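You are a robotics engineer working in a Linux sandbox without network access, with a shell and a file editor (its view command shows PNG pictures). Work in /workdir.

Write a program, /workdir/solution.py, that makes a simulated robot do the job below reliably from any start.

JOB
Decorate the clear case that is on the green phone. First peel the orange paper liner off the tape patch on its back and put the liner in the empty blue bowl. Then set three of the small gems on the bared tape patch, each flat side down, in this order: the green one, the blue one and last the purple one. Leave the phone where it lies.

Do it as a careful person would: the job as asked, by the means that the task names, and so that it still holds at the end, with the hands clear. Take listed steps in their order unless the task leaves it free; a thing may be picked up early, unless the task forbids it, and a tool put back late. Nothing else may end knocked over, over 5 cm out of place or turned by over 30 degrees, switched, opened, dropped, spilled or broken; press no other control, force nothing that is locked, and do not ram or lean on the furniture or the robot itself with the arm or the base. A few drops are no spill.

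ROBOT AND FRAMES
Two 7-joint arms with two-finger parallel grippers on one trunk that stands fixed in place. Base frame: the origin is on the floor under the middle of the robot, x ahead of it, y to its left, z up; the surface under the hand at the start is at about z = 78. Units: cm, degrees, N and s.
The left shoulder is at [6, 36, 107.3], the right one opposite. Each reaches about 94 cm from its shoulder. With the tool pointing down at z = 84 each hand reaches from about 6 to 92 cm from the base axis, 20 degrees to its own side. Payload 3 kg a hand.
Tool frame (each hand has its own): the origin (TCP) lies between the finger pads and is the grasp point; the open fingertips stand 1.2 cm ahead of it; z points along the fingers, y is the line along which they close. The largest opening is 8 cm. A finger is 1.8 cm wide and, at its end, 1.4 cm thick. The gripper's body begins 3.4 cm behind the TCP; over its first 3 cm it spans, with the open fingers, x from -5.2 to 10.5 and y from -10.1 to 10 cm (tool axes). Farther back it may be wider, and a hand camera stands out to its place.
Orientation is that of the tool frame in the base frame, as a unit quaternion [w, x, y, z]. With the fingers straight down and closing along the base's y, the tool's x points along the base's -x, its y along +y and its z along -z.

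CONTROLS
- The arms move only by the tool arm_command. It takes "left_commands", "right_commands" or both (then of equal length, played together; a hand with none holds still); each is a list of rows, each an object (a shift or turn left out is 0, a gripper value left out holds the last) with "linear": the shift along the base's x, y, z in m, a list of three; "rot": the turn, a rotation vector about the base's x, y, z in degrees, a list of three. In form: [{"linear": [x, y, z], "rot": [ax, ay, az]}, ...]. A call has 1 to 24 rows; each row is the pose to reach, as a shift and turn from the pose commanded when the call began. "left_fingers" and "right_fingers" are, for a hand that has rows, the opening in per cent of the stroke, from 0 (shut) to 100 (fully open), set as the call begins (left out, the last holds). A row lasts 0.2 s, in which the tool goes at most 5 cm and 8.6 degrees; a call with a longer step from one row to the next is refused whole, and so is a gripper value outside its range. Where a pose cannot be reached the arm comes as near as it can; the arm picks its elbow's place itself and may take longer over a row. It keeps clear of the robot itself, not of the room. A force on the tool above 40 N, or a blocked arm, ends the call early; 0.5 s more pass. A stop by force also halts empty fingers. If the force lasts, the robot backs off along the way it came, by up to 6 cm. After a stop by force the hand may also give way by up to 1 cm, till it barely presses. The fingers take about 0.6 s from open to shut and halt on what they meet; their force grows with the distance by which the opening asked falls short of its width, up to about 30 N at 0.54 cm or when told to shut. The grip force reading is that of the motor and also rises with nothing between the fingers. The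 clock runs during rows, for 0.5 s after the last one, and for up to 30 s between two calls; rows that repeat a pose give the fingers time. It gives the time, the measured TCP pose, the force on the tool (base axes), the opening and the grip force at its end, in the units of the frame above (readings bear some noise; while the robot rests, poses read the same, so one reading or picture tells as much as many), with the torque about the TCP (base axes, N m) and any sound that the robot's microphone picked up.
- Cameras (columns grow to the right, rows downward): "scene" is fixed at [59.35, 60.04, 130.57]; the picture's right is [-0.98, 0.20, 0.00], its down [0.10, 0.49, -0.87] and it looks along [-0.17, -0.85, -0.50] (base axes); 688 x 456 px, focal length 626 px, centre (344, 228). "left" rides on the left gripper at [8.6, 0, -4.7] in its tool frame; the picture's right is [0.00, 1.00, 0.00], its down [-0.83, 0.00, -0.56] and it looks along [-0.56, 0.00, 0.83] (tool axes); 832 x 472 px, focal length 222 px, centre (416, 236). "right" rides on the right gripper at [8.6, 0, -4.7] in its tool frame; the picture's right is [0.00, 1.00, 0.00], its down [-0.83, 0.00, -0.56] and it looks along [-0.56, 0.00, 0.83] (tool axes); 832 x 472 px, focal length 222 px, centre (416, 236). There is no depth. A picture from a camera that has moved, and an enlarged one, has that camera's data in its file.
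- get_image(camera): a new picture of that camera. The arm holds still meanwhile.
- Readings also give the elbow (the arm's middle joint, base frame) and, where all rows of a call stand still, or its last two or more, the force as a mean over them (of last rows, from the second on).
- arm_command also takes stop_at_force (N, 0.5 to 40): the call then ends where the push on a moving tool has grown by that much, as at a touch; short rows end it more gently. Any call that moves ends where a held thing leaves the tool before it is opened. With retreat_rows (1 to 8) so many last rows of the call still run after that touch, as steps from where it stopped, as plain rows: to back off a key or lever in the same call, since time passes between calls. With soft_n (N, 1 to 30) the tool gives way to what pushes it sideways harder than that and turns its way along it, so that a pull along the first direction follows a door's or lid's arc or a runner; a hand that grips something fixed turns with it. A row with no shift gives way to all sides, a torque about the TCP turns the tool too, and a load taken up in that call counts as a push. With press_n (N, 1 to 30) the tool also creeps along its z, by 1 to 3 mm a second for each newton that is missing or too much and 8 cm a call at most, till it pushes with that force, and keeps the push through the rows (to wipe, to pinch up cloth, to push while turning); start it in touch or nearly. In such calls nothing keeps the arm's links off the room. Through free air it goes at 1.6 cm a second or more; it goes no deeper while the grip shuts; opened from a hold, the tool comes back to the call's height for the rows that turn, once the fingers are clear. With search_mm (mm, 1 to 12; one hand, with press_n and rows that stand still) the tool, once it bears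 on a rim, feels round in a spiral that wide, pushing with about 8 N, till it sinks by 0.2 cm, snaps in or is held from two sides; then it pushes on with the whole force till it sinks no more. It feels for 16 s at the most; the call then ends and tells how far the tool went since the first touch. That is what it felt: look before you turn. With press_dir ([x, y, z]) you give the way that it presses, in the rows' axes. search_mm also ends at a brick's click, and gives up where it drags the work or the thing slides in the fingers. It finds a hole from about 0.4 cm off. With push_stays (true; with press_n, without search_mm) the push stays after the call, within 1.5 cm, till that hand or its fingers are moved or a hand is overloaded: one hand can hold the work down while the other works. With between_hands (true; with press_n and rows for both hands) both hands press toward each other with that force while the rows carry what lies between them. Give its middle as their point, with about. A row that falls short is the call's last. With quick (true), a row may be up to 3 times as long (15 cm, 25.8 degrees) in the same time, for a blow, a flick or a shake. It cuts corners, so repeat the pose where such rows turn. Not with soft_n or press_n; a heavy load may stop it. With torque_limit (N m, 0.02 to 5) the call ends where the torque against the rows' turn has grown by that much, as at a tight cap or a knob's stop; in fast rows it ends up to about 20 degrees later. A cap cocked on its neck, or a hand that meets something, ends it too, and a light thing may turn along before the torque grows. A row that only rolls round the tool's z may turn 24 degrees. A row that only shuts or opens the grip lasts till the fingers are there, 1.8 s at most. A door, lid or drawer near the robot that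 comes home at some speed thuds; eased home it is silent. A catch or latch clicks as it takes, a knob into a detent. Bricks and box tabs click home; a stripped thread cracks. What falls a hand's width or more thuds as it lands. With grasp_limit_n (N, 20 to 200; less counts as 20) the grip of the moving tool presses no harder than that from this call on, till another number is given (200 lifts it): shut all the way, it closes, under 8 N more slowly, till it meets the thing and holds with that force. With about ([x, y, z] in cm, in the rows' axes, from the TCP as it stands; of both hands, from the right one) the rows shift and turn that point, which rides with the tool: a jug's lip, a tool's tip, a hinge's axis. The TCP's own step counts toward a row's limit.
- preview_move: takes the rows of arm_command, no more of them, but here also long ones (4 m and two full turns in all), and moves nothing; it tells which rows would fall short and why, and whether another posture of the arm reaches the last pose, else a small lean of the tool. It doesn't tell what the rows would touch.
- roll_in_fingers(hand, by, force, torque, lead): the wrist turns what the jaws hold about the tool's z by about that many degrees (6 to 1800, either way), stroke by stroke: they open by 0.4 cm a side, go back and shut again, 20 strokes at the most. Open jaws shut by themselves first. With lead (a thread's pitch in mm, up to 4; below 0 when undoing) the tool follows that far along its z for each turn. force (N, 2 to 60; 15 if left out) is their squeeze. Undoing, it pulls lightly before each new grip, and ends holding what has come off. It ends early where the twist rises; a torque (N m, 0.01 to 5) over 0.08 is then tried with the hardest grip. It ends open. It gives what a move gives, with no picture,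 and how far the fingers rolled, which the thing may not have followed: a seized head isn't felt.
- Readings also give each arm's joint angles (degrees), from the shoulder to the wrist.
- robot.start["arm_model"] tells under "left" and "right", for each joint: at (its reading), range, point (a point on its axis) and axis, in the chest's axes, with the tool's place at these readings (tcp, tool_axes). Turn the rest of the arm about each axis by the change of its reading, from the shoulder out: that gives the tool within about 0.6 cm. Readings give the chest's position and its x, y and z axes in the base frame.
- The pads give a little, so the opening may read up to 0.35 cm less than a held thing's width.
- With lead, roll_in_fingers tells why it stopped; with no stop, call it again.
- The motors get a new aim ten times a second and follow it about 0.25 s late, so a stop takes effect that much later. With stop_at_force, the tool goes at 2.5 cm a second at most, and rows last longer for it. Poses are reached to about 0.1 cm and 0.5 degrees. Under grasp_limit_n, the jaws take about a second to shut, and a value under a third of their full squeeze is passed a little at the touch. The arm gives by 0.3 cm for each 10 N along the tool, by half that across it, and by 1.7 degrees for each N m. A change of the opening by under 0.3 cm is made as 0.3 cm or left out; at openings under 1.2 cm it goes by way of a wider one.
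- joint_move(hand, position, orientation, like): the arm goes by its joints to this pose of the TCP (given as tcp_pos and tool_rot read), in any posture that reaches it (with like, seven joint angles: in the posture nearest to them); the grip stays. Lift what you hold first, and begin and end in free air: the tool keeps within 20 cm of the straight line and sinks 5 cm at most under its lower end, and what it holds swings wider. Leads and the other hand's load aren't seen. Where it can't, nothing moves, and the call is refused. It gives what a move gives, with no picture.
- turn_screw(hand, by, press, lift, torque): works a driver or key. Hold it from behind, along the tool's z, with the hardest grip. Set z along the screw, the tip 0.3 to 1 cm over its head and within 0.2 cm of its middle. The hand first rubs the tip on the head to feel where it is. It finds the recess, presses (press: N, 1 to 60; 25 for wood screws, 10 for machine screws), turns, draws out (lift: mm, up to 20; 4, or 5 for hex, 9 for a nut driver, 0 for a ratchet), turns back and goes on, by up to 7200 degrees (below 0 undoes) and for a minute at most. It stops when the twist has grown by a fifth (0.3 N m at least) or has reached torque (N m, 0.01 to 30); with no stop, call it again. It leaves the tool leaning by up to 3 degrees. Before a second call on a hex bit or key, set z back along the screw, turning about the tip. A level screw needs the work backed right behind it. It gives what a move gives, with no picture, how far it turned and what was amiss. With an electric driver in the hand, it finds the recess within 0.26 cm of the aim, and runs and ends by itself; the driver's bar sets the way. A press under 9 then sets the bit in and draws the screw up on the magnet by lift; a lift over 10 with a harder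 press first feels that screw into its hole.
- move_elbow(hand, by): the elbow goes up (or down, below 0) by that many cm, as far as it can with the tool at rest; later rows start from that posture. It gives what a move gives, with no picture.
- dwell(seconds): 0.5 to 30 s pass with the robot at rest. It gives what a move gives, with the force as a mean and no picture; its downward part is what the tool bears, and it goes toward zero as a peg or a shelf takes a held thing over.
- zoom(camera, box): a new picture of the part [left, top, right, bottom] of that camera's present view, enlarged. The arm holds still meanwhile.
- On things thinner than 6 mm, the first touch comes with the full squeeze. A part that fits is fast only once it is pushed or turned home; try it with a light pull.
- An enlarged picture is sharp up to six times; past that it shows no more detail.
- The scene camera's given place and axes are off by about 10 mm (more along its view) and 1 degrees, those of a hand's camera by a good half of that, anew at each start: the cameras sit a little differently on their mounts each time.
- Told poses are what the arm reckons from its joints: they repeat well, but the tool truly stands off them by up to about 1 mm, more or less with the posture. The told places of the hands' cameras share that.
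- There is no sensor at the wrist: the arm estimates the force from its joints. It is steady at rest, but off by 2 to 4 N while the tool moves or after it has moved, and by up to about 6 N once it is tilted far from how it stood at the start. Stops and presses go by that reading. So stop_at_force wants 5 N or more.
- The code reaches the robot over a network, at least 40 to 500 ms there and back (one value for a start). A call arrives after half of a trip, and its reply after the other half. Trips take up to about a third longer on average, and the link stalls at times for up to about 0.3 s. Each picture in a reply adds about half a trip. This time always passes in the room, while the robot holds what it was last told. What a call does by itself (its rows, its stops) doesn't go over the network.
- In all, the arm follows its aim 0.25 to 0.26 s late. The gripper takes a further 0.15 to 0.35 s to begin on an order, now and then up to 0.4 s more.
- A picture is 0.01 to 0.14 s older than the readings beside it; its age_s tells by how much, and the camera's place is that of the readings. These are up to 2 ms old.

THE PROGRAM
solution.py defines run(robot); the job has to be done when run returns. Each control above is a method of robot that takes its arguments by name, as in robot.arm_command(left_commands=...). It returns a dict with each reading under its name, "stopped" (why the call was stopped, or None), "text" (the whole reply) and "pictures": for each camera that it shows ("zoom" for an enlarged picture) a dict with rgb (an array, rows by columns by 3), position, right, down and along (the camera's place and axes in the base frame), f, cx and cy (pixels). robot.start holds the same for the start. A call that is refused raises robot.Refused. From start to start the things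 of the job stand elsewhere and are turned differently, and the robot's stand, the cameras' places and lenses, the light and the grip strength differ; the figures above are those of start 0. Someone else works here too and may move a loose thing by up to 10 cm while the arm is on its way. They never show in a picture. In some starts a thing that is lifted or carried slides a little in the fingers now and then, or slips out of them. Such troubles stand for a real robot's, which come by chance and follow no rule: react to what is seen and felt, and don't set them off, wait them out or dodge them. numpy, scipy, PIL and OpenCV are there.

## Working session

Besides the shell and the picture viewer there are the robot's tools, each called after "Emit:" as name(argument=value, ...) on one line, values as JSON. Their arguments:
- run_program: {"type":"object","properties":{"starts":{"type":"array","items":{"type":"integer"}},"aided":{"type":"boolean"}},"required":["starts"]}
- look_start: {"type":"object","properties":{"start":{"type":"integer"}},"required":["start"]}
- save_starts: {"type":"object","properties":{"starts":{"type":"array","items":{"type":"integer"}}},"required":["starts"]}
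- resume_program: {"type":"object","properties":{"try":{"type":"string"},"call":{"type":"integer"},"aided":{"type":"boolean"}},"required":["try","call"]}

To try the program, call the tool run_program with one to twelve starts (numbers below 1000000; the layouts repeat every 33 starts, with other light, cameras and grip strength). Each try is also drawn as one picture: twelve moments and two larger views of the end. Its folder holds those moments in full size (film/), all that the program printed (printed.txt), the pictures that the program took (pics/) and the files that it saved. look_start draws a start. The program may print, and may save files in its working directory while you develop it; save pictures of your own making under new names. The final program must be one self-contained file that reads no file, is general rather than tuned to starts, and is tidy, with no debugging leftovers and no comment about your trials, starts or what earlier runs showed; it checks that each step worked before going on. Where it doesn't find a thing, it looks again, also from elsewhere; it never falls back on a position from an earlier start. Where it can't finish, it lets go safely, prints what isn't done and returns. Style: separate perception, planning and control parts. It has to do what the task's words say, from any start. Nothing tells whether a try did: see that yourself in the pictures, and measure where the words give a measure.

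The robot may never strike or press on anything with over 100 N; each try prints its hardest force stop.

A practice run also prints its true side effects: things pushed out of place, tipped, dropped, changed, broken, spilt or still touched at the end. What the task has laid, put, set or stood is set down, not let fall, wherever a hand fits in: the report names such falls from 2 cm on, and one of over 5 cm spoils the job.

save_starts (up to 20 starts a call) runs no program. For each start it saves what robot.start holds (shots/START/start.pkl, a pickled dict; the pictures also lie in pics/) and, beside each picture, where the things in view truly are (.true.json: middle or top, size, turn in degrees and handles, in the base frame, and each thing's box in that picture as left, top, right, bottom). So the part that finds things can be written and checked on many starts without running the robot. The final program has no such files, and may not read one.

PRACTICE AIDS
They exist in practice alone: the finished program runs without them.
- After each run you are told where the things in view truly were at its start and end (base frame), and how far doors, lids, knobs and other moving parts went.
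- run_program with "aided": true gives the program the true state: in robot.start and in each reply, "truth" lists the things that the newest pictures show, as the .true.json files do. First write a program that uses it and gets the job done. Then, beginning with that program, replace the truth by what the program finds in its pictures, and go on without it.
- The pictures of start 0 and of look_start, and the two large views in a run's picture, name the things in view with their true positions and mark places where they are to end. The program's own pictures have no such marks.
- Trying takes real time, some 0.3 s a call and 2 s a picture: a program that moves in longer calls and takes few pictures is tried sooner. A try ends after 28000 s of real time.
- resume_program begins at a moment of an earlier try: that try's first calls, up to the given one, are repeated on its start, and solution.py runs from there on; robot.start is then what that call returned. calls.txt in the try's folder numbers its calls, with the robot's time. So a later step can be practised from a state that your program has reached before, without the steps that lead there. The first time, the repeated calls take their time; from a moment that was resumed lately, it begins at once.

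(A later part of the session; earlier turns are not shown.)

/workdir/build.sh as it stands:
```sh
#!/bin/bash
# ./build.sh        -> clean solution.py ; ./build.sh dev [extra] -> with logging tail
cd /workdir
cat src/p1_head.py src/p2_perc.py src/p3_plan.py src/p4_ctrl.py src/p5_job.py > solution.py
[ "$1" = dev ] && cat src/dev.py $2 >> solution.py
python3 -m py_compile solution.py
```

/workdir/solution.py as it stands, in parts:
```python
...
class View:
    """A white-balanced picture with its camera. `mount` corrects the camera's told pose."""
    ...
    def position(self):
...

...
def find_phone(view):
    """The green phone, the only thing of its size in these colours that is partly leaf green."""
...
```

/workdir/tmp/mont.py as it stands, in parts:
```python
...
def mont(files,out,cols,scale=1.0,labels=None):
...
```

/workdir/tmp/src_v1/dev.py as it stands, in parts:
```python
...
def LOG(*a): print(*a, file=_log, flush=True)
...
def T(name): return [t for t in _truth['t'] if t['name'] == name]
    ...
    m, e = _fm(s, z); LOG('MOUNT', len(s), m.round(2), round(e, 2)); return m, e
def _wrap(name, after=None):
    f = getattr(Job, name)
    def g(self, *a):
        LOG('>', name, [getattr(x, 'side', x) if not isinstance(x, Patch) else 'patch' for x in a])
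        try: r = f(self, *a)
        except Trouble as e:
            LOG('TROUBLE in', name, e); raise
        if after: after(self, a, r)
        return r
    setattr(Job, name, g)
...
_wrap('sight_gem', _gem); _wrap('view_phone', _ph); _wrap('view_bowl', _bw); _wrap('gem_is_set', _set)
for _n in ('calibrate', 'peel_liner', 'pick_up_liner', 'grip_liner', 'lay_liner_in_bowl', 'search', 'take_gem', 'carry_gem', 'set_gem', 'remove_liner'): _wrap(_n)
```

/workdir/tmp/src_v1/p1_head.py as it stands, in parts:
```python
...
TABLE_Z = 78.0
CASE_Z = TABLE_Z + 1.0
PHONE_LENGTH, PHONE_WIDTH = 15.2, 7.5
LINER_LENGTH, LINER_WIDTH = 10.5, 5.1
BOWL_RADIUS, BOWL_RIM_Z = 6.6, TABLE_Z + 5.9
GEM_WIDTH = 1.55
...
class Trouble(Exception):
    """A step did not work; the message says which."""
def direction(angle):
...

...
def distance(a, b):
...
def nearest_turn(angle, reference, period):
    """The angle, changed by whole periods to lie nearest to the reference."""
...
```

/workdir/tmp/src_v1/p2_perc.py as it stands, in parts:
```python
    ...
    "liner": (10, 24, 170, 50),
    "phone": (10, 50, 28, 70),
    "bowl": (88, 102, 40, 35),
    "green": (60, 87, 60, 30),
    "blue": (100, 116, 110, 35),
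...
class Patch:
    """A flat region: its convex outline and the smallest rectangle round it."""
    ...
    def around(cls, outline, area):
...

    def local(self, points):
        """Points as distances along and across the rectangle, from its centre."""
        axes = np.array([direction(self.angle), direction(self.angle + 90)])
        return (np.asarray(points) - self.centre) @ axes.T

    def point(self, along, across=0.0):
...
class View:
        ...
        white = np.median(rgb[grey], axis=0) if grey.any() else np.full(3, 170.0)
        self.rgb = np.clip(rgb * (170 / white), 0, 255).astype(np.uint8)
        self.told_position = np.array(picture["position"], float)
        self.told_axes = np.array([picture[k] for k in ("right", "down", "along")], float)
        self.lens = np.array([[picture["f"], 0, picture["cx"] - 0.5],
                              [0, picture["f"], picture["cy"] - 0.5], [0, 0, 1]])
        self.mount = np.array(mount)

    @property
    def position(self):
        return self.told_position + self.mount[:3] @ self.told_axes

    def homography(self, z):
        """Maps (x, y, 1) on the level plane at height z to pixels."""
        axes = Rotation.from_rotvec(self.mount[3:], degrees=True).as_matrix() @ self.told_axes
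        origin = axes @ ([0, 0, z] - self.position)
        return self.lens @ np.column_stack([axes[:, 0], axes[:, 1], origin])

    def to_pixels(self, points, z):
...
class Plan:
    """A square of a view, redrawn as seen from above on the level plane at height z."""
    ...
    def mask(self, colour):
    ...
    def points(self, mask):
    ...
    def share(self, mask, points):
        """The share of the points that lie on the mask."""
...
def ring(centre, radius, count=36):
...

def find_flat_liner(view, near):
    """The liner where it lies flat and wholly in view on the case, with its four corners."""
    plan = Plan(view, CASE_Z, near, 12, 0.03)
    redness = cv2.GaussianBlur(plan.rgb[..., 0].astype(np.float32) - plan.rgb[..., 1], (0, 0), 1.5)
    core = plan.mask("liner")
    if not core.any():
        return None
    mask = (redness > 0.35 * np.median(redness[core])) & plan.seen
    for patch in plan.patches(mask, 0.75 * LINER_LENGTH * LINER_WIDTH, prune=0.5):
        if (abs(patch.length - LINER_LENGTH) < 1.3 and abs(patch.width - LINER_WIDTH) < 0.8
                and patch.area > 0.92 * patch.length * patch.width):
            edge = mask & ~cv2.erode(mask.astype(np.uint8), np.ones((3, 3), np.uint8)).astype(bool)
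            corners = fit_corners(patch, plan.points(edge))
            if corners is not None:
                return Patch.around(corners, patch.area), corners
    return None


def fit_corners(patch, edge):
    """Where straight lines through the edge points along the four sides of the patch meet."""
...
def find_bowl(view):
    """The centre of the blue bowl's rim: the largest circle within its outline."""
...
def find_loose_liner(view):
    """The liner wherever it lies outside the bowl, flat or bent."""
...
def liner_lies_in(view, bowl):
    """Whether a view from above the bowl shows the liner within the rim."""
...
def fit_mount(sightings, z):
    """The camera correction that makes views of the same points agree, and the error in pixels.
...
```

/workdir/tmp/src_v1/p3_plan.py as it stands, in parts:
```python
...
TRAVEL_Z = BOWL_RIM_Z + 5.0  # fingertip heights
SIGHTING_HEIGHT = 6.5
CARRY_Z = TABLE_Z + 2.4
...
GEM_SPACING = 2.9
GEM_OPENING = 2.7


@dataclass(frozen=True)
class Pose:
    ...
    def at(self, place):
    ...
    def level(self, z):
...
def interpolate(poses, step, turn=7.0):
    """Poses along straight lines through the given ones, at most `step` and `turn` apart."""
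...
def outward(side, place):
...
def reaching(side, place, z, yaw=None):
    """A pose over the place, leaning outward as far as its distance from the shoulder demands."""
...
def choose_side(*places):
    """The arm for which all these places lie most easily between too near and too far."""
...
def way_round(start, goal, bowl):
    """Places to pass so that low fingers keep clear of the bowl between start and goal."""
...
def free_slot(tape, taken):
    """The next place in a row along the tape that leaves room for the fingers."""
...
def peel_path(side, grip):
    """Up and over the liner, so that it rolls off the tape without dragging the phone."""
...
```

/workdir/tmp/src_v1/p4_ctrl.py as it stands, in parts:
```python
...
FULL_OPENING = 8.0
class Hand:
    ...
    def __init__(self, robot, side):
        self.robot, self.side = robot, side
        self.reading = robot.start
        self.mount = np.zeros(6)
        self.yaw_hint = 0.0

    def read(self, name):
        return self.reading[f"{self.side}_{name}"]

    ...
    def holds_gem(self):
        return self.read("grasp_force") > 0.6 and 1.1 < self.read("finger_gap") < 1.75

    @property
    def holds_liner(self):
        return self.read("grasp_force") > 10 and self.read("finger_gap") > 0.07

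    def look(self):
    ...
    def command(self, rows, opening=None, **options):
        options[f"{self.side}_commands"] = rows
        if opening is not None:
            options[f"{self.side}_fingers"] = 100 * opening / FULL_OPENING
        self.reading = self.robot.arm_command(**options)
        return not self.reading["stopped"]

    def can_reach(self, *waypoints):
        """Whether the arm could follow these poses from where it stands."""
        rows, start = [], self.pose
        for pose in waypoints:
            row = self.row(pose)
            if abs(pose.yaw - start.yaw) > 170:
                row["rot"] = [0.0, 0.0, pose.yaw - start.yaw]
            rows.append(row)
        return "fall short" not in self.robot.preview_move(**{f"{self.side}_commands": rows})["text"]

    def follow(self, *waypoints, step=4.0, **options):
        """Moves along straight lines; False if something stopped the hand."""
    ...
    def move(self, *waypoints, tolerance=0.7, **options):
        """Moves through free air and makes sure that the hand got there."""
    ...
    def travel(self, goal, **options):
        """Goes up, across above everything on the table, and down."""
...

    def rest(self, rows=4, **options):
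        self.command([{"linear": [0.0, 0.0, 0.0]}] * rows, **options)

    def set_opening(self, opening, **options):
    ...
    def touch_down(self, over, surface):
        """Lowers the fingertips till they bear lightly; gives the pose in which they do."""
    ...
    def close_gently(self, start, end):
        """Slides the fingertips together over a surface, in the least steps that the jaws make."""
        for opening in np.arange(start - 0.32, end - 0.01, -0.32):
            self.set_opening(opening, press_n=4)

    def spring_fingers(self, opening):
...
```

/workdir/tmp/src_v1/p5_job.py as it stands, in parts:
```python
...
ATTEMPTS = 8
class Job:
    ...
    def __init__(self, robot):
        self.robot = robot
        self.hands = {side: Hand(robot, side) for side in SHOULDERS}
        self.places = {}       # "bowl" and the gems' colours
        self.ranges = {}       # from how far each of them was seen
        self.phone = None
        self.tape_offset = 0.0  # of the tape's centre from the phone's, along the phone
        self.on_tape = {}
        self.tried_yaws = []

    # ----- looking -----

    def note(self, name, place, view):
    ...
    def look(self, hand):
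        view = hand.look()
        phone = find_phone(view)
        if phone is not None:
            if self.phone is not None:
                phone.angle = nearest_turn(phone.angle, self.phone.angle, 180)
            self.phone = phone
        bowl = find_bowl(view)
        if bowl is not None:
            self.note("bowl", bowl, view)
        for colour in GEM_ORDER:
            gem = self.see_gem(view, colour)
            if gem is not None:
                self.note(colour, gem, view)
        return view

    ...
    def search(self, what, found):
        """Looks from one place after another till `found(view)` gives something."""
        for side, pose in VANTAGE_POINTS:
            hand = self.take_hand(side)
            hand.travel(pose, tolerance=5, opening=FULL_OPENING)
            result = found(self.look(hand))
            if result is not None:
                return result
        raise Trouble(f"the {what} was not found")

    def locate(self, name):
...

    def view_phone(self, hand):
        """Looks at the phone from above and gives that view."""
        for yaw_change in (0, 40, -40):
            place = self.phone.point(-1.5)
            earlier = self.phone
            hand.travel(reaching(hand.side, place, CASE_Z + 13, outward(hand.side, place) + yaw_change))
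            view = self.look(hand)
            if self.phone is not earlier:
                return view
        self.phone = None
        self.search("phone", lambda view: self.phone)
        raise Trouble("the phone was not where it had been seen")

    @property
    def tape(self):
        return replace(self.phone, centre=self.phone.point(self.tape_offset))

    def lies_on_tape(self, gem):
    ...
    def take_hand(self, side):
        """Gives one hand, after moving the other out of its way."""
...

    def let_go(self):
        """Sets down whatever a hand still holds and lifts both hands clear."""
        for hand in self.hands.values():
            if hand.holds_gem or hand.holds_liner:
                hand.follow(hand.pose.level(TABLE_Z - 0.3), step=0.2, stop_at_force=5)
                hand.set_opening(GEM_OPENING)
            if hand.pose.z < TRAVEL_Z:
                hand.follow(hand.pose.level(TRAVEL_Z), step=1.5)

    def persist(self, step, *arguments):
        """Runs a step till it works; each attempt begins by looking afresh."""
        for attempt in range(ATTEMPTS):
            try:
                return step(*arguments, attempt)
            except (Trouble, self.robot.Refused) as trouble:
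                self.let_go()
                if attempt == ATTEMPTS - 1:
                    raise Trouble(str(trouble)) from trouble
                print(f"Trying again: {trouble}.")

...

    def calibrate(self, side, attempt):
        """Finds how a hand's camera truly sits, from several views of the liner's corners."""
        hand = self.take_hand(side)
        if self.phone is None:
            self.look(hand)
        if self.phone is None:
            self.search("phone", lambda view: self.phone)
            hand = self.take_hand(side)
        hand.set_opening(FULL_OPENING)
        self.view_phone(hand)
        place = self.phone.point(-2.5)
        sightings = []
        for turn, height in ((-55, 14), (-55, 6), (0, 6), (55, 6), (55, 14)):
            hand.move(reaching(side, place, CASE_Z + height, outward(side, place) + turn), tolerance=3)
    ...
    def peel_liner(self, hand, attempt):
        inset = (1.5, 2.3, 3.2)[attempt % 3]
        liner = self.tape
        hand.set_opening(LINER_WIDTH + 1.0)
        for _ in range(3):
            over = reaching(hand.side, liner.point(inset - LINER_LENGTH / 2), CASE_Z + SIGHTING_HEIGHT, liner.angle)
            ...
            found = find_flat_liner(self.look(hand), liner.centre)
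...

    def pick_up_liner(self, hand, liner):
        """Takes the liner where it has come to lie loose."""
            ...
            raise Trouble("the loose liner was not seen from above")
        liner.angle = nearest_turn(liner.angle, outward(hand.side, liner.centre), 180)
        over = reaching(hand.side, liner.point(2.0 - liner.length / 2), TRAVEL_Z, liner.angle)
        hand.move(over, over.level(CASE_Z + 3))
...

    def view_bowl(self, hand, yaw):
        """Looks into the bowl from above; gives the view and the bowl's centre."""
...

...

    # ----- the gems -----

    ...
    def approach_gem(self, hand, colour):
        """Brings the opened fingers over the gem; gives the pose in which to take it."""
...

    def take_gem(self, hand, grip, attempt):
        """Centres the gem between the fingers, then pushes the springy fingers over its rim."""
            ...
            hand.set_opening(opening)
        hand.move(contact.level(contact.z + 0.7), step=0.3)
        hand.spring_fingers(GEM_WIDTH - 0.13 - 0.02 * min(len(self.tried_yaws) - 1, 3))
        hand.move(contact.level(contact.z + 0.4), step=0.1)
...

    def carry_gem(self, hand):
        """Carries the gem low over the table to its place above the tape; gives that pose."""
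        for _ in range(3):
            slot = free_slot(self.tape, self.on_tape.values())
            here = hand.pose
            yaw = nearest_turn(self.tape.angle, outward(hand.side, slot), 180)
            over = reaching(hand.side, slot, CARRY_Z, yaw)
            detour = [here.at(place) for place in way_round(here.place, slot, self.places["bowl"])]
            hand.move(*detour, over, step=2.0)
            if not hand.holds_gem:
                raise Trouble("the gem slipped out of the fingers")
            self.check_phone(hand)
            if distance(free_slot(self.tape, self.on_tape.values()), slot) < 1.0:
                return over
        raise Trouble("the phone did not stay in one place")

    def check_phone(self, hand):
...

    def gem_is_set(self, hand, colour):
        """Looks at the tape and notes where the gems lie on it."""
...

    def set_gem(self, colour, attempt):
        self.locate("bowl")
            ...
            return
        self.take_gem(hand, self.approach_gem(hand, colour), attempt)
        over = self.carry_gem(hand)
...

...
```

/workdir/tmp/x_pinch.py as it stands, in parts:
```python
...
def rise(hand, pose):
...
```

View /workdir/tmp/m.png

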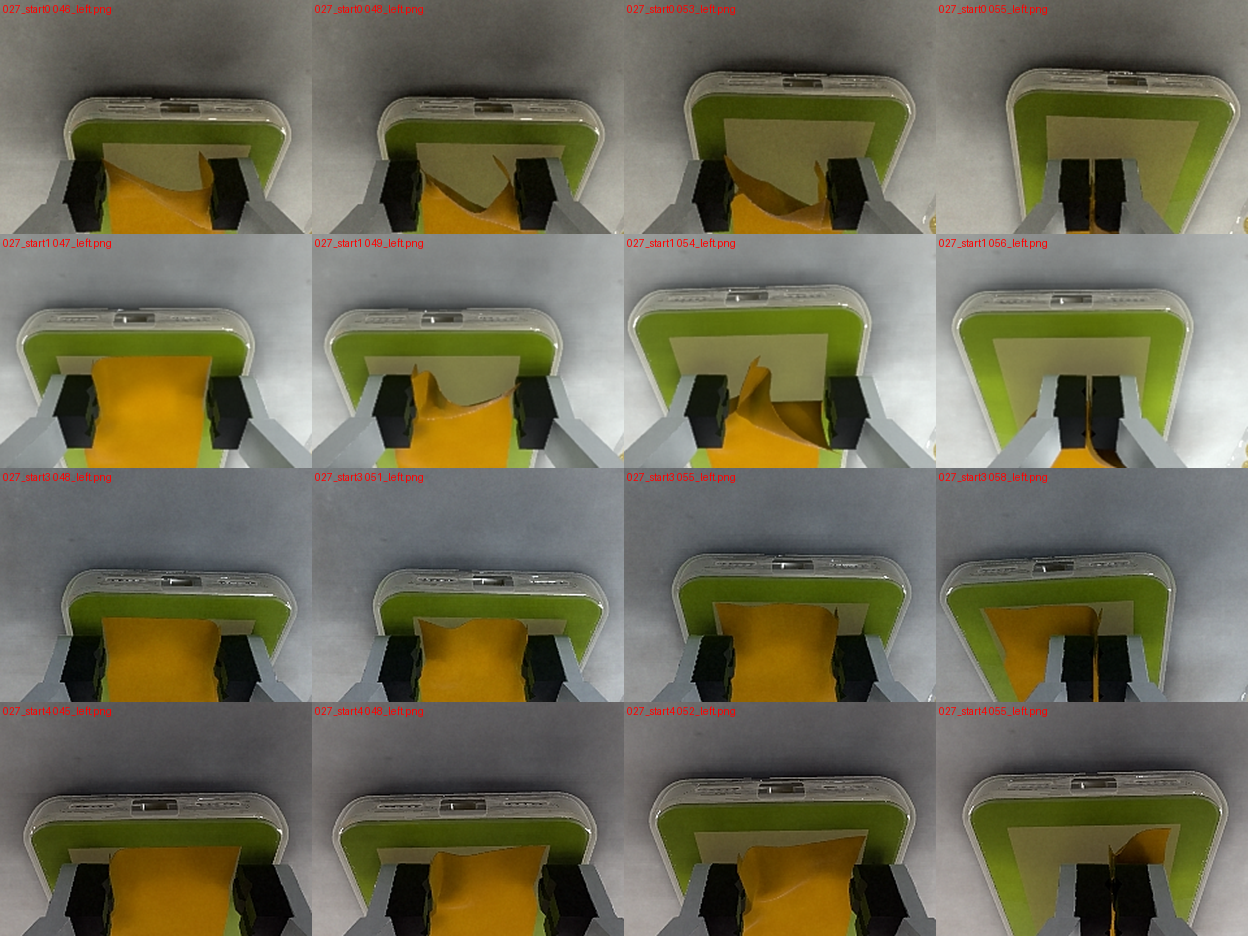

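```bash
cd /workdir && ./build.sh && cat > tmp/dbg.py <<'EOF'
import sys,json,glob,numpy as np
sys.path.insert(0,'/workdir')
from PIL import Image
import solution as S
def pic(f):
    j=json.load(open(f.replace('.png','.json')))
    j['rgb']=np.array(Image.open(f).convert('RGB'))
    return j
if __name__=='__main__':
    for f in sorted(glob.glob(sys.argv[1]+'/pics/*_[lr]*.png')):
        p=pic(f)
        v=S.View(p); ph=S.find_phone(v)
        print(f[-14:], v.position.round(0), None if ph is None else (ph.centre.round(1), round(ph.angle), round(ph.length,1), round(ph.width,1)))
EOF
cat runs/026_start1/pics/000_left.json; echo; python3 tmp/dbg.py runs/026_start1 | tail -18
```

```text
{"position": [34.05, 33.7, 110.1], "right": [-0.0003, 1.0, -0.0007], "down": [0.8269, 0.0007, 0.5624], "along": [0.5624, -0.0003, -0.8269], "f": 222.5, "cx": 416.0, "cy": 236.0, "age_s": 0.116}
s/045_left.png [ 24.  13. 109.] (array([63.3,  9.7]), 4, 15.4, 7.7)
s/047_left.png [55. 13. 98.] (array([64.4, 10.1]), 4, 14.8, 7.4)
s/051_left.png [51.  9. 92.] (array([64. ,  9.8]), 4, 14.6, 7.2)
s/076_left.png [ 33.  -5. 101.] (array([64.3, 10.3]), -4, 15.5, 7.6)
s/086_left.png [ 34.  -5. 101.] (array([64.2, 10.1]), -6, 15.4, 7.6)
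s/089_left.png [66.  4. 97.] None
s/092_left.png [66.  4. 90.] None
s/121_left.png [56. 14. 98.] (array([64.8, 11.5]), -5, 14.8, 7.4)
/124_right.png [33. 19. 97.] (array([63.9, 12.5]), -3, 15.3, 7.3)
/128_right.png [33. 19. 90.] None
/156_right.png [56.  6. 98.] (array([65.5, 11.7]), -4, 14.8, 7.7)
/158_right.png [27. 10. 97.] (array([63.6, 12.1]), -4, 15.2, 7.4)
/162_right.png [27. 10. 91.] (array([61.6, 12.4]), 0, 13.9, 7.0)
/192_right.png [54.  6. 98.] (array([65.4, 11.7]), -4, 14.8, 7.6)
s/196_left.png [56. 15. 98.] (array([64.8, 11.6]), -5, 14.8, 7.4)
s/198_left.png [50. 16. 97.] (array([64.5, 11.6]), -5, 14.8, 7.3)
s/201_left.png [51. 15. 92.] (array([64.3, 11.6]), -5, 14.5, 7.2)
s/228_left.png [56. 15. 98.] (array([64.8, 11.5]), -4, 14.8, 7.4)
```

```bash
cd /workdir && cat > tmp/t1.py <<'EOF'
import sys; sys.path.insert(0,'tmp')
from dbg import *
from mont import mont
import cv2
ims=[]
for f,m,c in (('runs/026_start1/pics/228_left.png',[0.19,0.33,-0.35,0.26,0.1,0.13],(65.3,11.5)),('runs/027_start3/pics/058_left.png',[0]*6,(65,9.5)),('runs/027_start0/pics/055_left.png',[0.05,-0.19,-0.8,-0.63,-0.4,-0.3],(69.9,.7)),('runs/027_start4/pics/055_left.png',[0]*6,(65,-.4))):
    v=S.View(pic(f),m); p=S.Plan(v,79,c,10,0.05)
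    ims.append(p.rgb)
    h=p.hsv
    g=(h[...,0]>=33)&(h[...,0]<=52)&(h[...,1]>110)&(h[...,2]>40)
    o=p.rgb.copy(); o[g]=(255,0,255); ims.append(o)
    sel=(h[...,1]>50)&(h[...,0]>15)&(h[...,0]<60)
    H,_,_=np.histogram2d(h[...,0][sel],h[...,1][sel],[np.arange(15,52,3),np.arange(50,260,30)])
    print(f);print(np.c_[np.arange(15,49,3),H.astype(int)])
    pts=p.points(g); P=S.Patch.around(cv2.convexHull(pts.astype(np.float32))[:,0],0); print(P.centre,P.length,P.width,P.angle)
mont(ims,'tmp/m.png',4,0.8)
EOF
python3 tmp/t1.py
```

```text
runs/026_start1/pics/228_left.png
[[   15    13     0     0     0     0     0]
 [   18    25     4     0     0     0     0]
 [   21  1667   986   385     2     0     0]
 [   24   610  1579  4085  2990    64     0]
 [   27    47   194  1642     0     0     0]
 [   30   219   149 13878  1774    15     0]
 [   33  1084   964   956  1236  2648 11207]
 [   36   231   338   464   271    49     0]
 [   39    63    41    52     1     0     0]
 [   42    18     6    30     6     0     0]
 [   45     7     9    25    10     0     0]
 [   48     5     6    21    20     2     0]]
[65.25595856 11.52455711] 14.877087593078613 7.215193271636963 -4.253837585449219
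runs/027_start3/pics/058_left.png
[[  15   32   15   10    8   39   49]
 [  18  125  177   64  100  305  500]
 [  21  575 2949 2355  600  297  362]
 [  24  421  724 1402  776  351   98]
 [  27   75   64  462  185   55   35]
 [  30  171   65  107  203   67   22]
 [  33  860  570 1473  642  762 1205]
 [  36  295  481 1588  543  421 2063]
 [  39  132   22    6    3   10   17]
 [  42   19   10    1    3   17   57]
 [  45   14    3    7   11   39   53]
 [  48    8   15   37   49   65   35]]
[65.16040039  9.2346096 ] 14.025880813598633 6.998353004455566 9.03948974609375
runs/027_start0/pics/055_left.png
[[  15   47   28   12   30   16   35]
 [  18  282  262  146  229  622 1007]
 [  21 1285 5175 3375  986  343  504]
 [  24  573 1428 3121  965  275   70]
 [  27  196  272 3130  189  103   73]
 [  30  344  194  654  281  244  139]
 [  33  578  241  466  506 1774 2271]
 [  36  422  546 2100 1033 1663  308]
 [  39  108   25    7   23   36   34]
 [  42    9    6    3    0    9    4]
 [  45    5    1    2    0    0    0]
 [  48    2    0    0    0    0    0]]
[69.43435669  0.67941976] 14.389892578125 7.114770889282227 1.0809077024459839
runs/027_start4/pics/055_left.png
[[  15   87   39   34   27   22   49]
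 [  18  141  252  192  220  630 1748]
 [  21  460 1911 2039  512  286  310]
 [  24  200  339 2007  786  401   41]
 [  27  202  175 2853  146    9   21]
 [  30  450  325  581  497  266   76]
 [  33  940  772  740 1393 2265 2770]
 [  36  144  269  722  427  776  332]
 [  39   32   16   20   22   50   19]
 [  42    2    0    4   25    8    4]
 [  45    6    6   14    1    5    2]
 [  48    1    5    1    3    4    1]]
[65.01436615  0.0855155 ] 15.123514175415039 7.675177574157715 5.492327690124512
```

View /workdir/tmp/m.png

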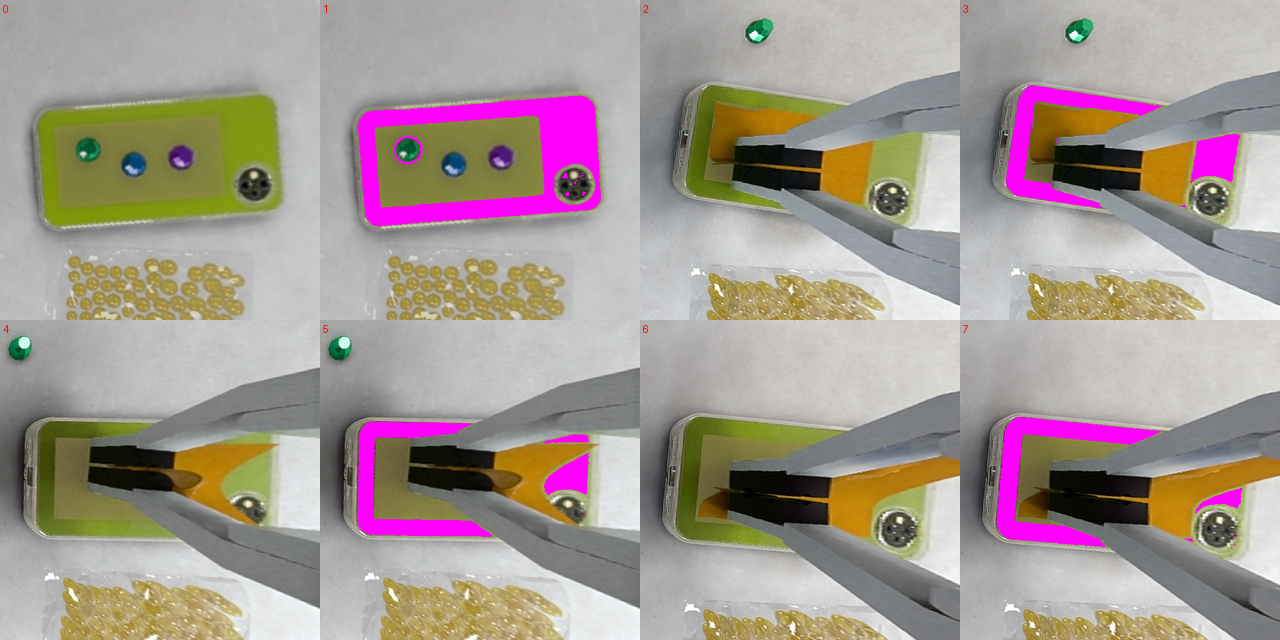

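```bash
cd /workdir && python3 - <<'EOF'
import re
def sub(path, old, new, count=1):
    s=open(path).read()
    assert old in s, (path, old[:60])
    open(path,'w').write(s.replace(old,new,count))
P='src/p2_perc.py'
sub(P,'''    "phone": (10, 50, 28, 70),
''','''    "phone": (10, 50, 28, 70),
    "leaf": (30, 50, 110, 40),
''')
sub(P,'''def find_flat_liner(view, near):
    """The liner where it lies flat and wholly in view on the case, with its four corners."""
    plan = Plan(view, CASE_Z, near, 12, 0.03)
''','''def find_phone_end(view, phone):
    """The phone as told by its near end and its sides, where the fingers hide the rest of it."""
    plan = Plan(view, CASE_Z, phone.centre, 13, 0.05)
    patches = plan.patches(plan.mask("leaf"), 6, bridge=0.3, prune=0.3)
    if not patches:
        return None
    outline = max(patches, key=lambda patch: patch.area).outline
    angle = min(phone.angle + np.arange(-20, 20, 0.25), key=lambda a: np.ptp(outline @ direction(a + 90)))
    along, across = outline @ direction(angle), outline @ direction(angle + 90)
    end = along.min() * direction(angle) + (across.min() + across.max()) / 2 * direction(angle + 90)
    if abs(np.ptp(across) - GREEN_WIDTH) > 0.5 or not plan.share(plan.seen, ring(end, 0.5)) > 0.9:
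        return None
    return replace(phone, centre=end + GREEN_LENGTH / 2 * direction(angle), angle=float(angle))


def find_flat_liner(view, phone):
    """The liner where it lies flat and wholly in view on the case, with its four corners."""
    plan = Plan(view, CASE_Z, phone.centre, 12, 0.03)
''')
sub(P,'''            corners = fit_corners(patch, plan.points(edge))
            if corners is not None:
                return Patch.around(corners, patch.area), corners
''','''            corners = fit_corners(patch.turned_like(phone.angle), plan.points(edge))
            if corners is not None:
                return Patch.around(corners, patch.area).turned_like(phone.angle), corners
''')
sub(P,'''    def local(self, points):
''','''    def turned_like(self, angle):
        """The same rectangle, with its long axis pointing the way that is nearer to the angle."""
        return replace(self, angle=nearest_turn(self.angle, angle, 180))

    def local(self, points):
''')
sub('src/p1_head.py','''LINER_LENGTH,''','''GREEN_LENGTH, GREEN_WIDTH = 14.8, 7.2  # of the phone's back, within the case's rim
LINER_LENGTH,''')

C='src/p4_ctrl.py'
sub(C,'''        self.yaw_hint = 0.0

''','''        self.yaw_hint = 0.0
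        self.asked_opening = FULL_OPENING

''')
sub(C,'''        return self.read("grasp_force") > 0.6 and 1.1 < self.read("finger_gap") < 1.75
''','''        return self.read("grasp_force") > 0.6 and 1.1 < self.read("finger_gap") < GEM_WIDTH + 0.2
''')
sub(C,'''        return self.read("grasp_force") > 10 and self.read("finger_gap") > 0.07
''','''        return self.asked_opening == 0 and self.read("finger_gap") > 0.07

    @property
    def is_empty(self):
        return not (self.holds_gem or self.holds_liner)
''')
sub(C,'''            options[f"{self.side}_fingers"] = 100 * opening / FULL_OPENING
''','''            self.asked_opening = opening
            options[f"{self.side}_fingers"] = 100 * opening / FULL_OPENING
''')
sub(C,'''        rows, start = [], self.pose
        for pose in waypoints:
            row = self.row(pose)
            if abs(pose.yaw - start.yaw) > 170:
                row["rot"] = [0.0, 0.0, pose.yaw - start.yaw]
            rows.append(row)
''','''        rows = [self.row(pose) for pose in interpolate([self.pose, *waypoints], step=20, turn=45)]
''')
sub(C,'''    def rest(self, rows=4, **options):
''','''    def rise(self, goal):
        """Lifts the fingertips to an exact height; a pressing arm gives up its push before it moves."""
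        for _ in range(5):
            self.follow(goal, step=0.1)
            if self.pose.z > goal.z - 0.07:
                return
        raise Trouble("the fingers did not come off the surface")

    def rest(self, rows=4, **options):
''')
sub(C,'''            self.set_opening(opening, press_n=4)
''','''            self.rest(press_n=7)
            self.set_opening(opening)

    def shut(self):
        """Shuts the jaws just above a surface; a little higher if the fingertips bind on it."""
        for _ in range(3):
            if self.command([{"linear": [0.0, 0.0, 0.0]}] * 7, opening=0.0, grasp_limit_n=20):
                return
            self.rise(self.pose.level(self.pose.z + 0.15))
''')

J='src/p5_job.py'
sub(J,'''        phone = find_phone(view)
        if phone is not None:
            if self.phone is not None:
                phone.angle = nearest_turn(phone.angle, self.phone.angle, 180)
            self.phone = phone
        bowl''','''        if self.phone is None:
            self.phone = find_phone(view)
        bowl''')
sub(J,'''            hand.travel(pose, tolerance=5, opening=FULL_OPENING)
''','''            hand.travel(pose, tolerance=5, opening=FULL_OPENING if hand.is_empty else None)
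''')
s=open(J).read()
a=s.index('    def view_phone'); b=s.index('    @property\n    def tape')
s=s[:a]+'''    def view_phone(self, hand):
        """Looks at the phone from above, searching for it if need be, and gives that view."""
        for back, turn in ((1.5, 0), (6.0, 40), (1.5, 0), (6.0, -40), (1.5, 0)):
            if self.phone is None:
                self.search("phone", lambda view: self.phone)
            place = self.phone.point(-back)
            self.take_hand(hand.side).travel(
                reaching(hand.side, place, CASE_Z + 13, outward(hand.side, place) + turn), tolerance=3)
            view = self.look(hand)
            phone = find_phone(view)
            if phone is not None or turn:
                self.phone = phone
            if phone is not None and distance(phone.centre, place) < back + 3:
                return view
        raise Trouble("the phone was not seen from above")

'''+s[b:]
a=s.index('    def let_go'); b=s.index('    def persist')
s=s[:a]+'''    def let_go(self):
        """Sets down whatever a hand still holds and lifts both hands clear."""
        for hand in self.hands.values():
            if not hand.is_empty:
                hand.follow(hand.pose.level(TABLE_Z - 0.3), step=0.2, stop_at_force=5)
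            if hand.asked_opening < GEM_OPENING:
                hand.set_opening(GEM_OPENING)
            if hand.pose.z < TRAVEL_Z:
                hand.follow(hand.pose.level(TRAVEL_Z), step=1.5)

'''+s[b:]
a=s.index('    def calibrate'); b=s.index('    def pick_up_liner')
s=s[:a]+'''    def calibrate(self, side):
        """Finds how a hand's camera truly sits, from several views of the liner's corners."""
        hand = self.take_hand(side)
        hand.set_opening(FULL_OPENING)
        if self.phone is None:
            self.look(hand)
        self.view_phone(hand)
        place = self.phone.point(-2.5)
        sightings = []
        for turn, height in ((-55, 14), (-55, 6), (0, 6), (55, 6), (55, 14)):
            hand.move(reaching(side, place, CASE_Z + height, outward(side, place) + turn), tolerance=3)
            view = hand.look()
            found = find_flat_liner(view, self.phone)
            if found is not None:
                sightings.append((view, view.to_pixels(found[1], CASE_Z)))
        if len(sightings) < 4:
            raise Trouble("the liner was not seen from enough sides")
        mount, error = fit_mount(sightings, CASE_Z)
        if error > 1.5:
            raise Trouble("the views of the liner do not agree")
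        hand.mount = mount
        self.places.clear()
        found = find_flat_liner(self.view_phone(hand), self.phone)
        if found is None:
            raise Trouble("the liner was not seen on the phone")
        self.tape_offset = float(self.phone.local(found[0].centre)[0])

    # ----- the liner -----

    def grip_liner(self, hand, over, surface):
        """Pushes the liner's long edges together till it rucks up, and shuts on the ruck."""
        contact = hand.touch_down(over, surface)
        hand.close_gently(LINER_OPENING, LINER_WIDTH - 1.6)
        lifted = contact.level(contact.z + 0.3)
        grip = lifted.at(lifted.place + 0.8 * direction(lifted.yaw))
        hand.rise(lifted)
        hand.follow(grip.level(hand.pose.z), step=0.3)
        hand.shut()
        if not hand.holds_liner:
            raise Trouble("the fingers did not catch the liner")
        return grip

    def keep_phone_in_place(self, hand, grip):
        """Takes back, by the liner, what the pinch has shifted the phone sideways."""
        across = direction(self.phone.angle + 90)
        for _ in range(3):
            phone = find_phone_end(hand.look(), self.phone)
            if phone is None:
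                break
            shift = (phone.point(-PHONE_LENGTH / 4) - self.phone.point(-PHONE_LENGTH / 4)) @ across
            if not 0.2 < abs(shift) < LINER_WIDTH / 2:
                break
            grip = grip.at(grip.place - shift * across)
            hand.follow(grip, step=0.2, stop_at_force=12)
        return grip

    def peel_liner(self, hand):
        inset = (1.5, 2.3, 3.2)[self.attempt % 3] - LINER_LENGTH / 2
        over = reaching(hand.side, self.tape.point(inset), CASE_Z + SIGHTING_HEIGHT, self.tape.angle)
        hand.travel(over, opening=LINER_OPENING)
        view = self.look(hand)
        self.confirm_phone(view)
        found = find_flat_liner(view, self.phone)
        liner = self.tape if found is None else found[0]
        over = reaching(hand.side, liner.point(inset), CASE_Z + 2, liner.angle)
        hand.move(over)
        grip = self.keep_phone_in_place(hand, self.grip_liner(hand, over, CASE_Z))
        hand.move(*peel_path(hand.side, grip), step=0.4, tolerance=3)

'''+s[b:]
s=s.replace('''    @property
    def tape(self):''','''    def phone_has_stayed(self, view):
        phone = find_phone_end(view, self.phone)
        return (phone is not None and distance(phone.centre, self.phone.centre) < 0.8
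                and abs(phone.angle - self.phone.angle) < 6)

    @property
    def tape(self):''')
s=s.replace('''        self.confirm_phone(view)
''','''        if not self.phone_has_stayed(view):
            raise Trouble("the phone has moved")
''')
s=s.replace('hand.set_opening(LINER_WIDTH + 1.0)','hand.set_opening(LINER_OPENING)')
s=s.replace('''        liner.angle = nearest_turn(liner.angle, outward(hand.side, liner.centre), 180)
''','''        liner = liner.turned_like(outward(hand.side, liner.centre))
''')
a=s.index('    def view_bowl'); b=s.index('    # ----- the gems')
s=s[:a]+'''    def view_bowl(self, hand):
        """Looks into the bowl from above, searching for it if need be; gives the view and its centre."""
        for _ in range(4):
            expected = self.locate("bowl")
            yaw = outward(hand.side, expected)
            over = reaching(hand.side, expected + 2.0 * direction(yaw), BOWL_RIM_Z + 11, yaw)
            self.take_hand(hand.side).travel(over, step=3, tolerance=3)
            view = self.look(hand)
            bowl = find_bowl(view)
            if bowl is None:
                del self.places["bowl"]
            elif distance(bowl, expected) < 3:
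                return view, bowl
        raise Trouble("the bowl was not seen from above")

    def lay_liner_in_bowl(self, hand):
        """The liner stands out ahead of the fingers, so they go in behind the bowl's centre."""
        _, bowl = self.view_bowl(hand)
        if not hand.holds_liner:
            raise Trouble("the liner slipped out of the fingers")
        yaw = outward(hand.side, bowl)
        inside = reaching(hand.side, bowl - 2.5 * direction(yaw), BOWL_RIM_Z - 3.5, yaw)
        hand.move(inside.level(TRAVEL_Z))
        hand.follow(inside, step=0.5, stop_at_force=6)
        hand.set_opening(1.6)
        hand.set_opening(3.2)
        hand.move(inside.level(TRAVEL_Z), step=1.0)

    def remove_liner(self):
        bowl = self.locate("bowl")
        hand = self.take_hand(choose_side(self.tape.point(-3), self.tape.point(3), bowl))
        if self.attempt and liner_lies_in(*self.view_bowl(hand)):
            return
        liner = find_loose_liner(self.view_phone(hand)) or self.search("liner", find_loose_liner)
        if distance(liner.centre, self.tape.centre) < 3:
            self.peel_liner(self.take_hand(hand.side))
        else:
            hand = self.take_hand(choose_side(liner.centre, bowl))
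            self.pick_up_liner(hand, liner)
        if not hand.holds_liner:
            raise Trouble("the liner slipped out of the fingers")
        self.lay_liner_in_bowl(hand)
        if not liner_lies_in(*self.view_bowl(hand)):
            raise Trouble("the liner is not in the bowl")
        self.view_phone(hand)

'''+s[b:]
s=s.replace('def take_gem(self, hand, grip, attempt):','def take_gem(self, hand, grip):')
s=s.replace('''        hand.move(contact.level(contact.z + 0.7), step=0.3)
''','''        hand.rise(contact.level(contact.z + 0.65))
''')
a=s.index('    def carry_gem'); b=s.index('    def gem_is_set')
s=s[:a]+'''    def carry_gem(self, hand):
        """Carries the gem low over the table to its place above the tape; gives that pose."""
        here = hand.pose
        entry = reaching(hand.side, self.tape.point(-GEM_SPACING), CARRY_Z, self.tape.angle)
        detour = [here.at(place) for place in way_round(here.place, entry.place, self.places["bowl"])]
        hand.move(*detour, entry, step=2.0)
        moved = hand.holds_gem and not self.phone_has_stayed(hand.look())
        if moved:
            self.view_phone(hand)
        over = reaching(hand.side, free_slot(self.tape, self.on_tape.values()), CARRY_Z, self.tape.angle)
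        hand.move(over, step=2.0)
        if not hand.holds_gem:
            raise Trouble("the gem slipped out of the fingers")
        return over

'''+s[b:]
s=s.replace('def set_gem(self, colour, attempt):','def set_gem(self, colour):')
s=s.replace('self.approach_gem(hand, colour), attempt)','self.approach_gem(hand, colour))')
s=s.replace('''        for attempt in range(ATTEMPTS):
            try:
                return step(*arguments, attempt)''','''        for self.attempt in range(ATTEMPTS):
            try:
                return step(*arguments)''').replace('if attempt == ATTEMPTS - 1','if self.attempt == ATTEMPTS - 1')
s=s.replace('''        self.tried_yaws = []

''','''        self.tried_yaws = []
        self.attempt = 0

''')
open(J,'w').write(s)
sub('src/p3_plan.py','''GEM_OPENING = 2.7
''','''GEM_OPENING = 2.7
LINER_OPENING = LINER_WIDTH + 1.0
''')
D='src/dev.py'
sub(D,'''def _wrap(name''','''_fpe = find_phone_end
def find_phone_end(v, ph):
    r = _fpe(v, ph); LOG('END', None if r is None else (r.centre.round(2), round(r.angle, 1)), 'was', ph.centre.round(2), round(ph.angle, 1), [(t['centre'], t['yaw']) for t in T('phone')]); return r
def _wrap(name''')
sub(D,"_wrap(_n)\n","_wrap(_n)\n")
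EOF
./build.sh dev
cat > tmp/sum.sh <<'EOF'
#!/bin/bash
for d in runs/$1_start*; do echo "== $d"; grep -E "${2:-^(TROUBLE in (set_gem|remove_liner|calibrate)|END|SET False)}" $d/log.txt | sed 's/array//g' | cut -c1-170; grep "^SET" $d/log.txt | tail -1; grep "^PHONE" $d/log.txt | sed -n '1p;$p' | cut -c1-33 | tr '\n' ' '; echo; done
EOF
chmod +x tmp/sum.sh
```

```text
(no output)
```

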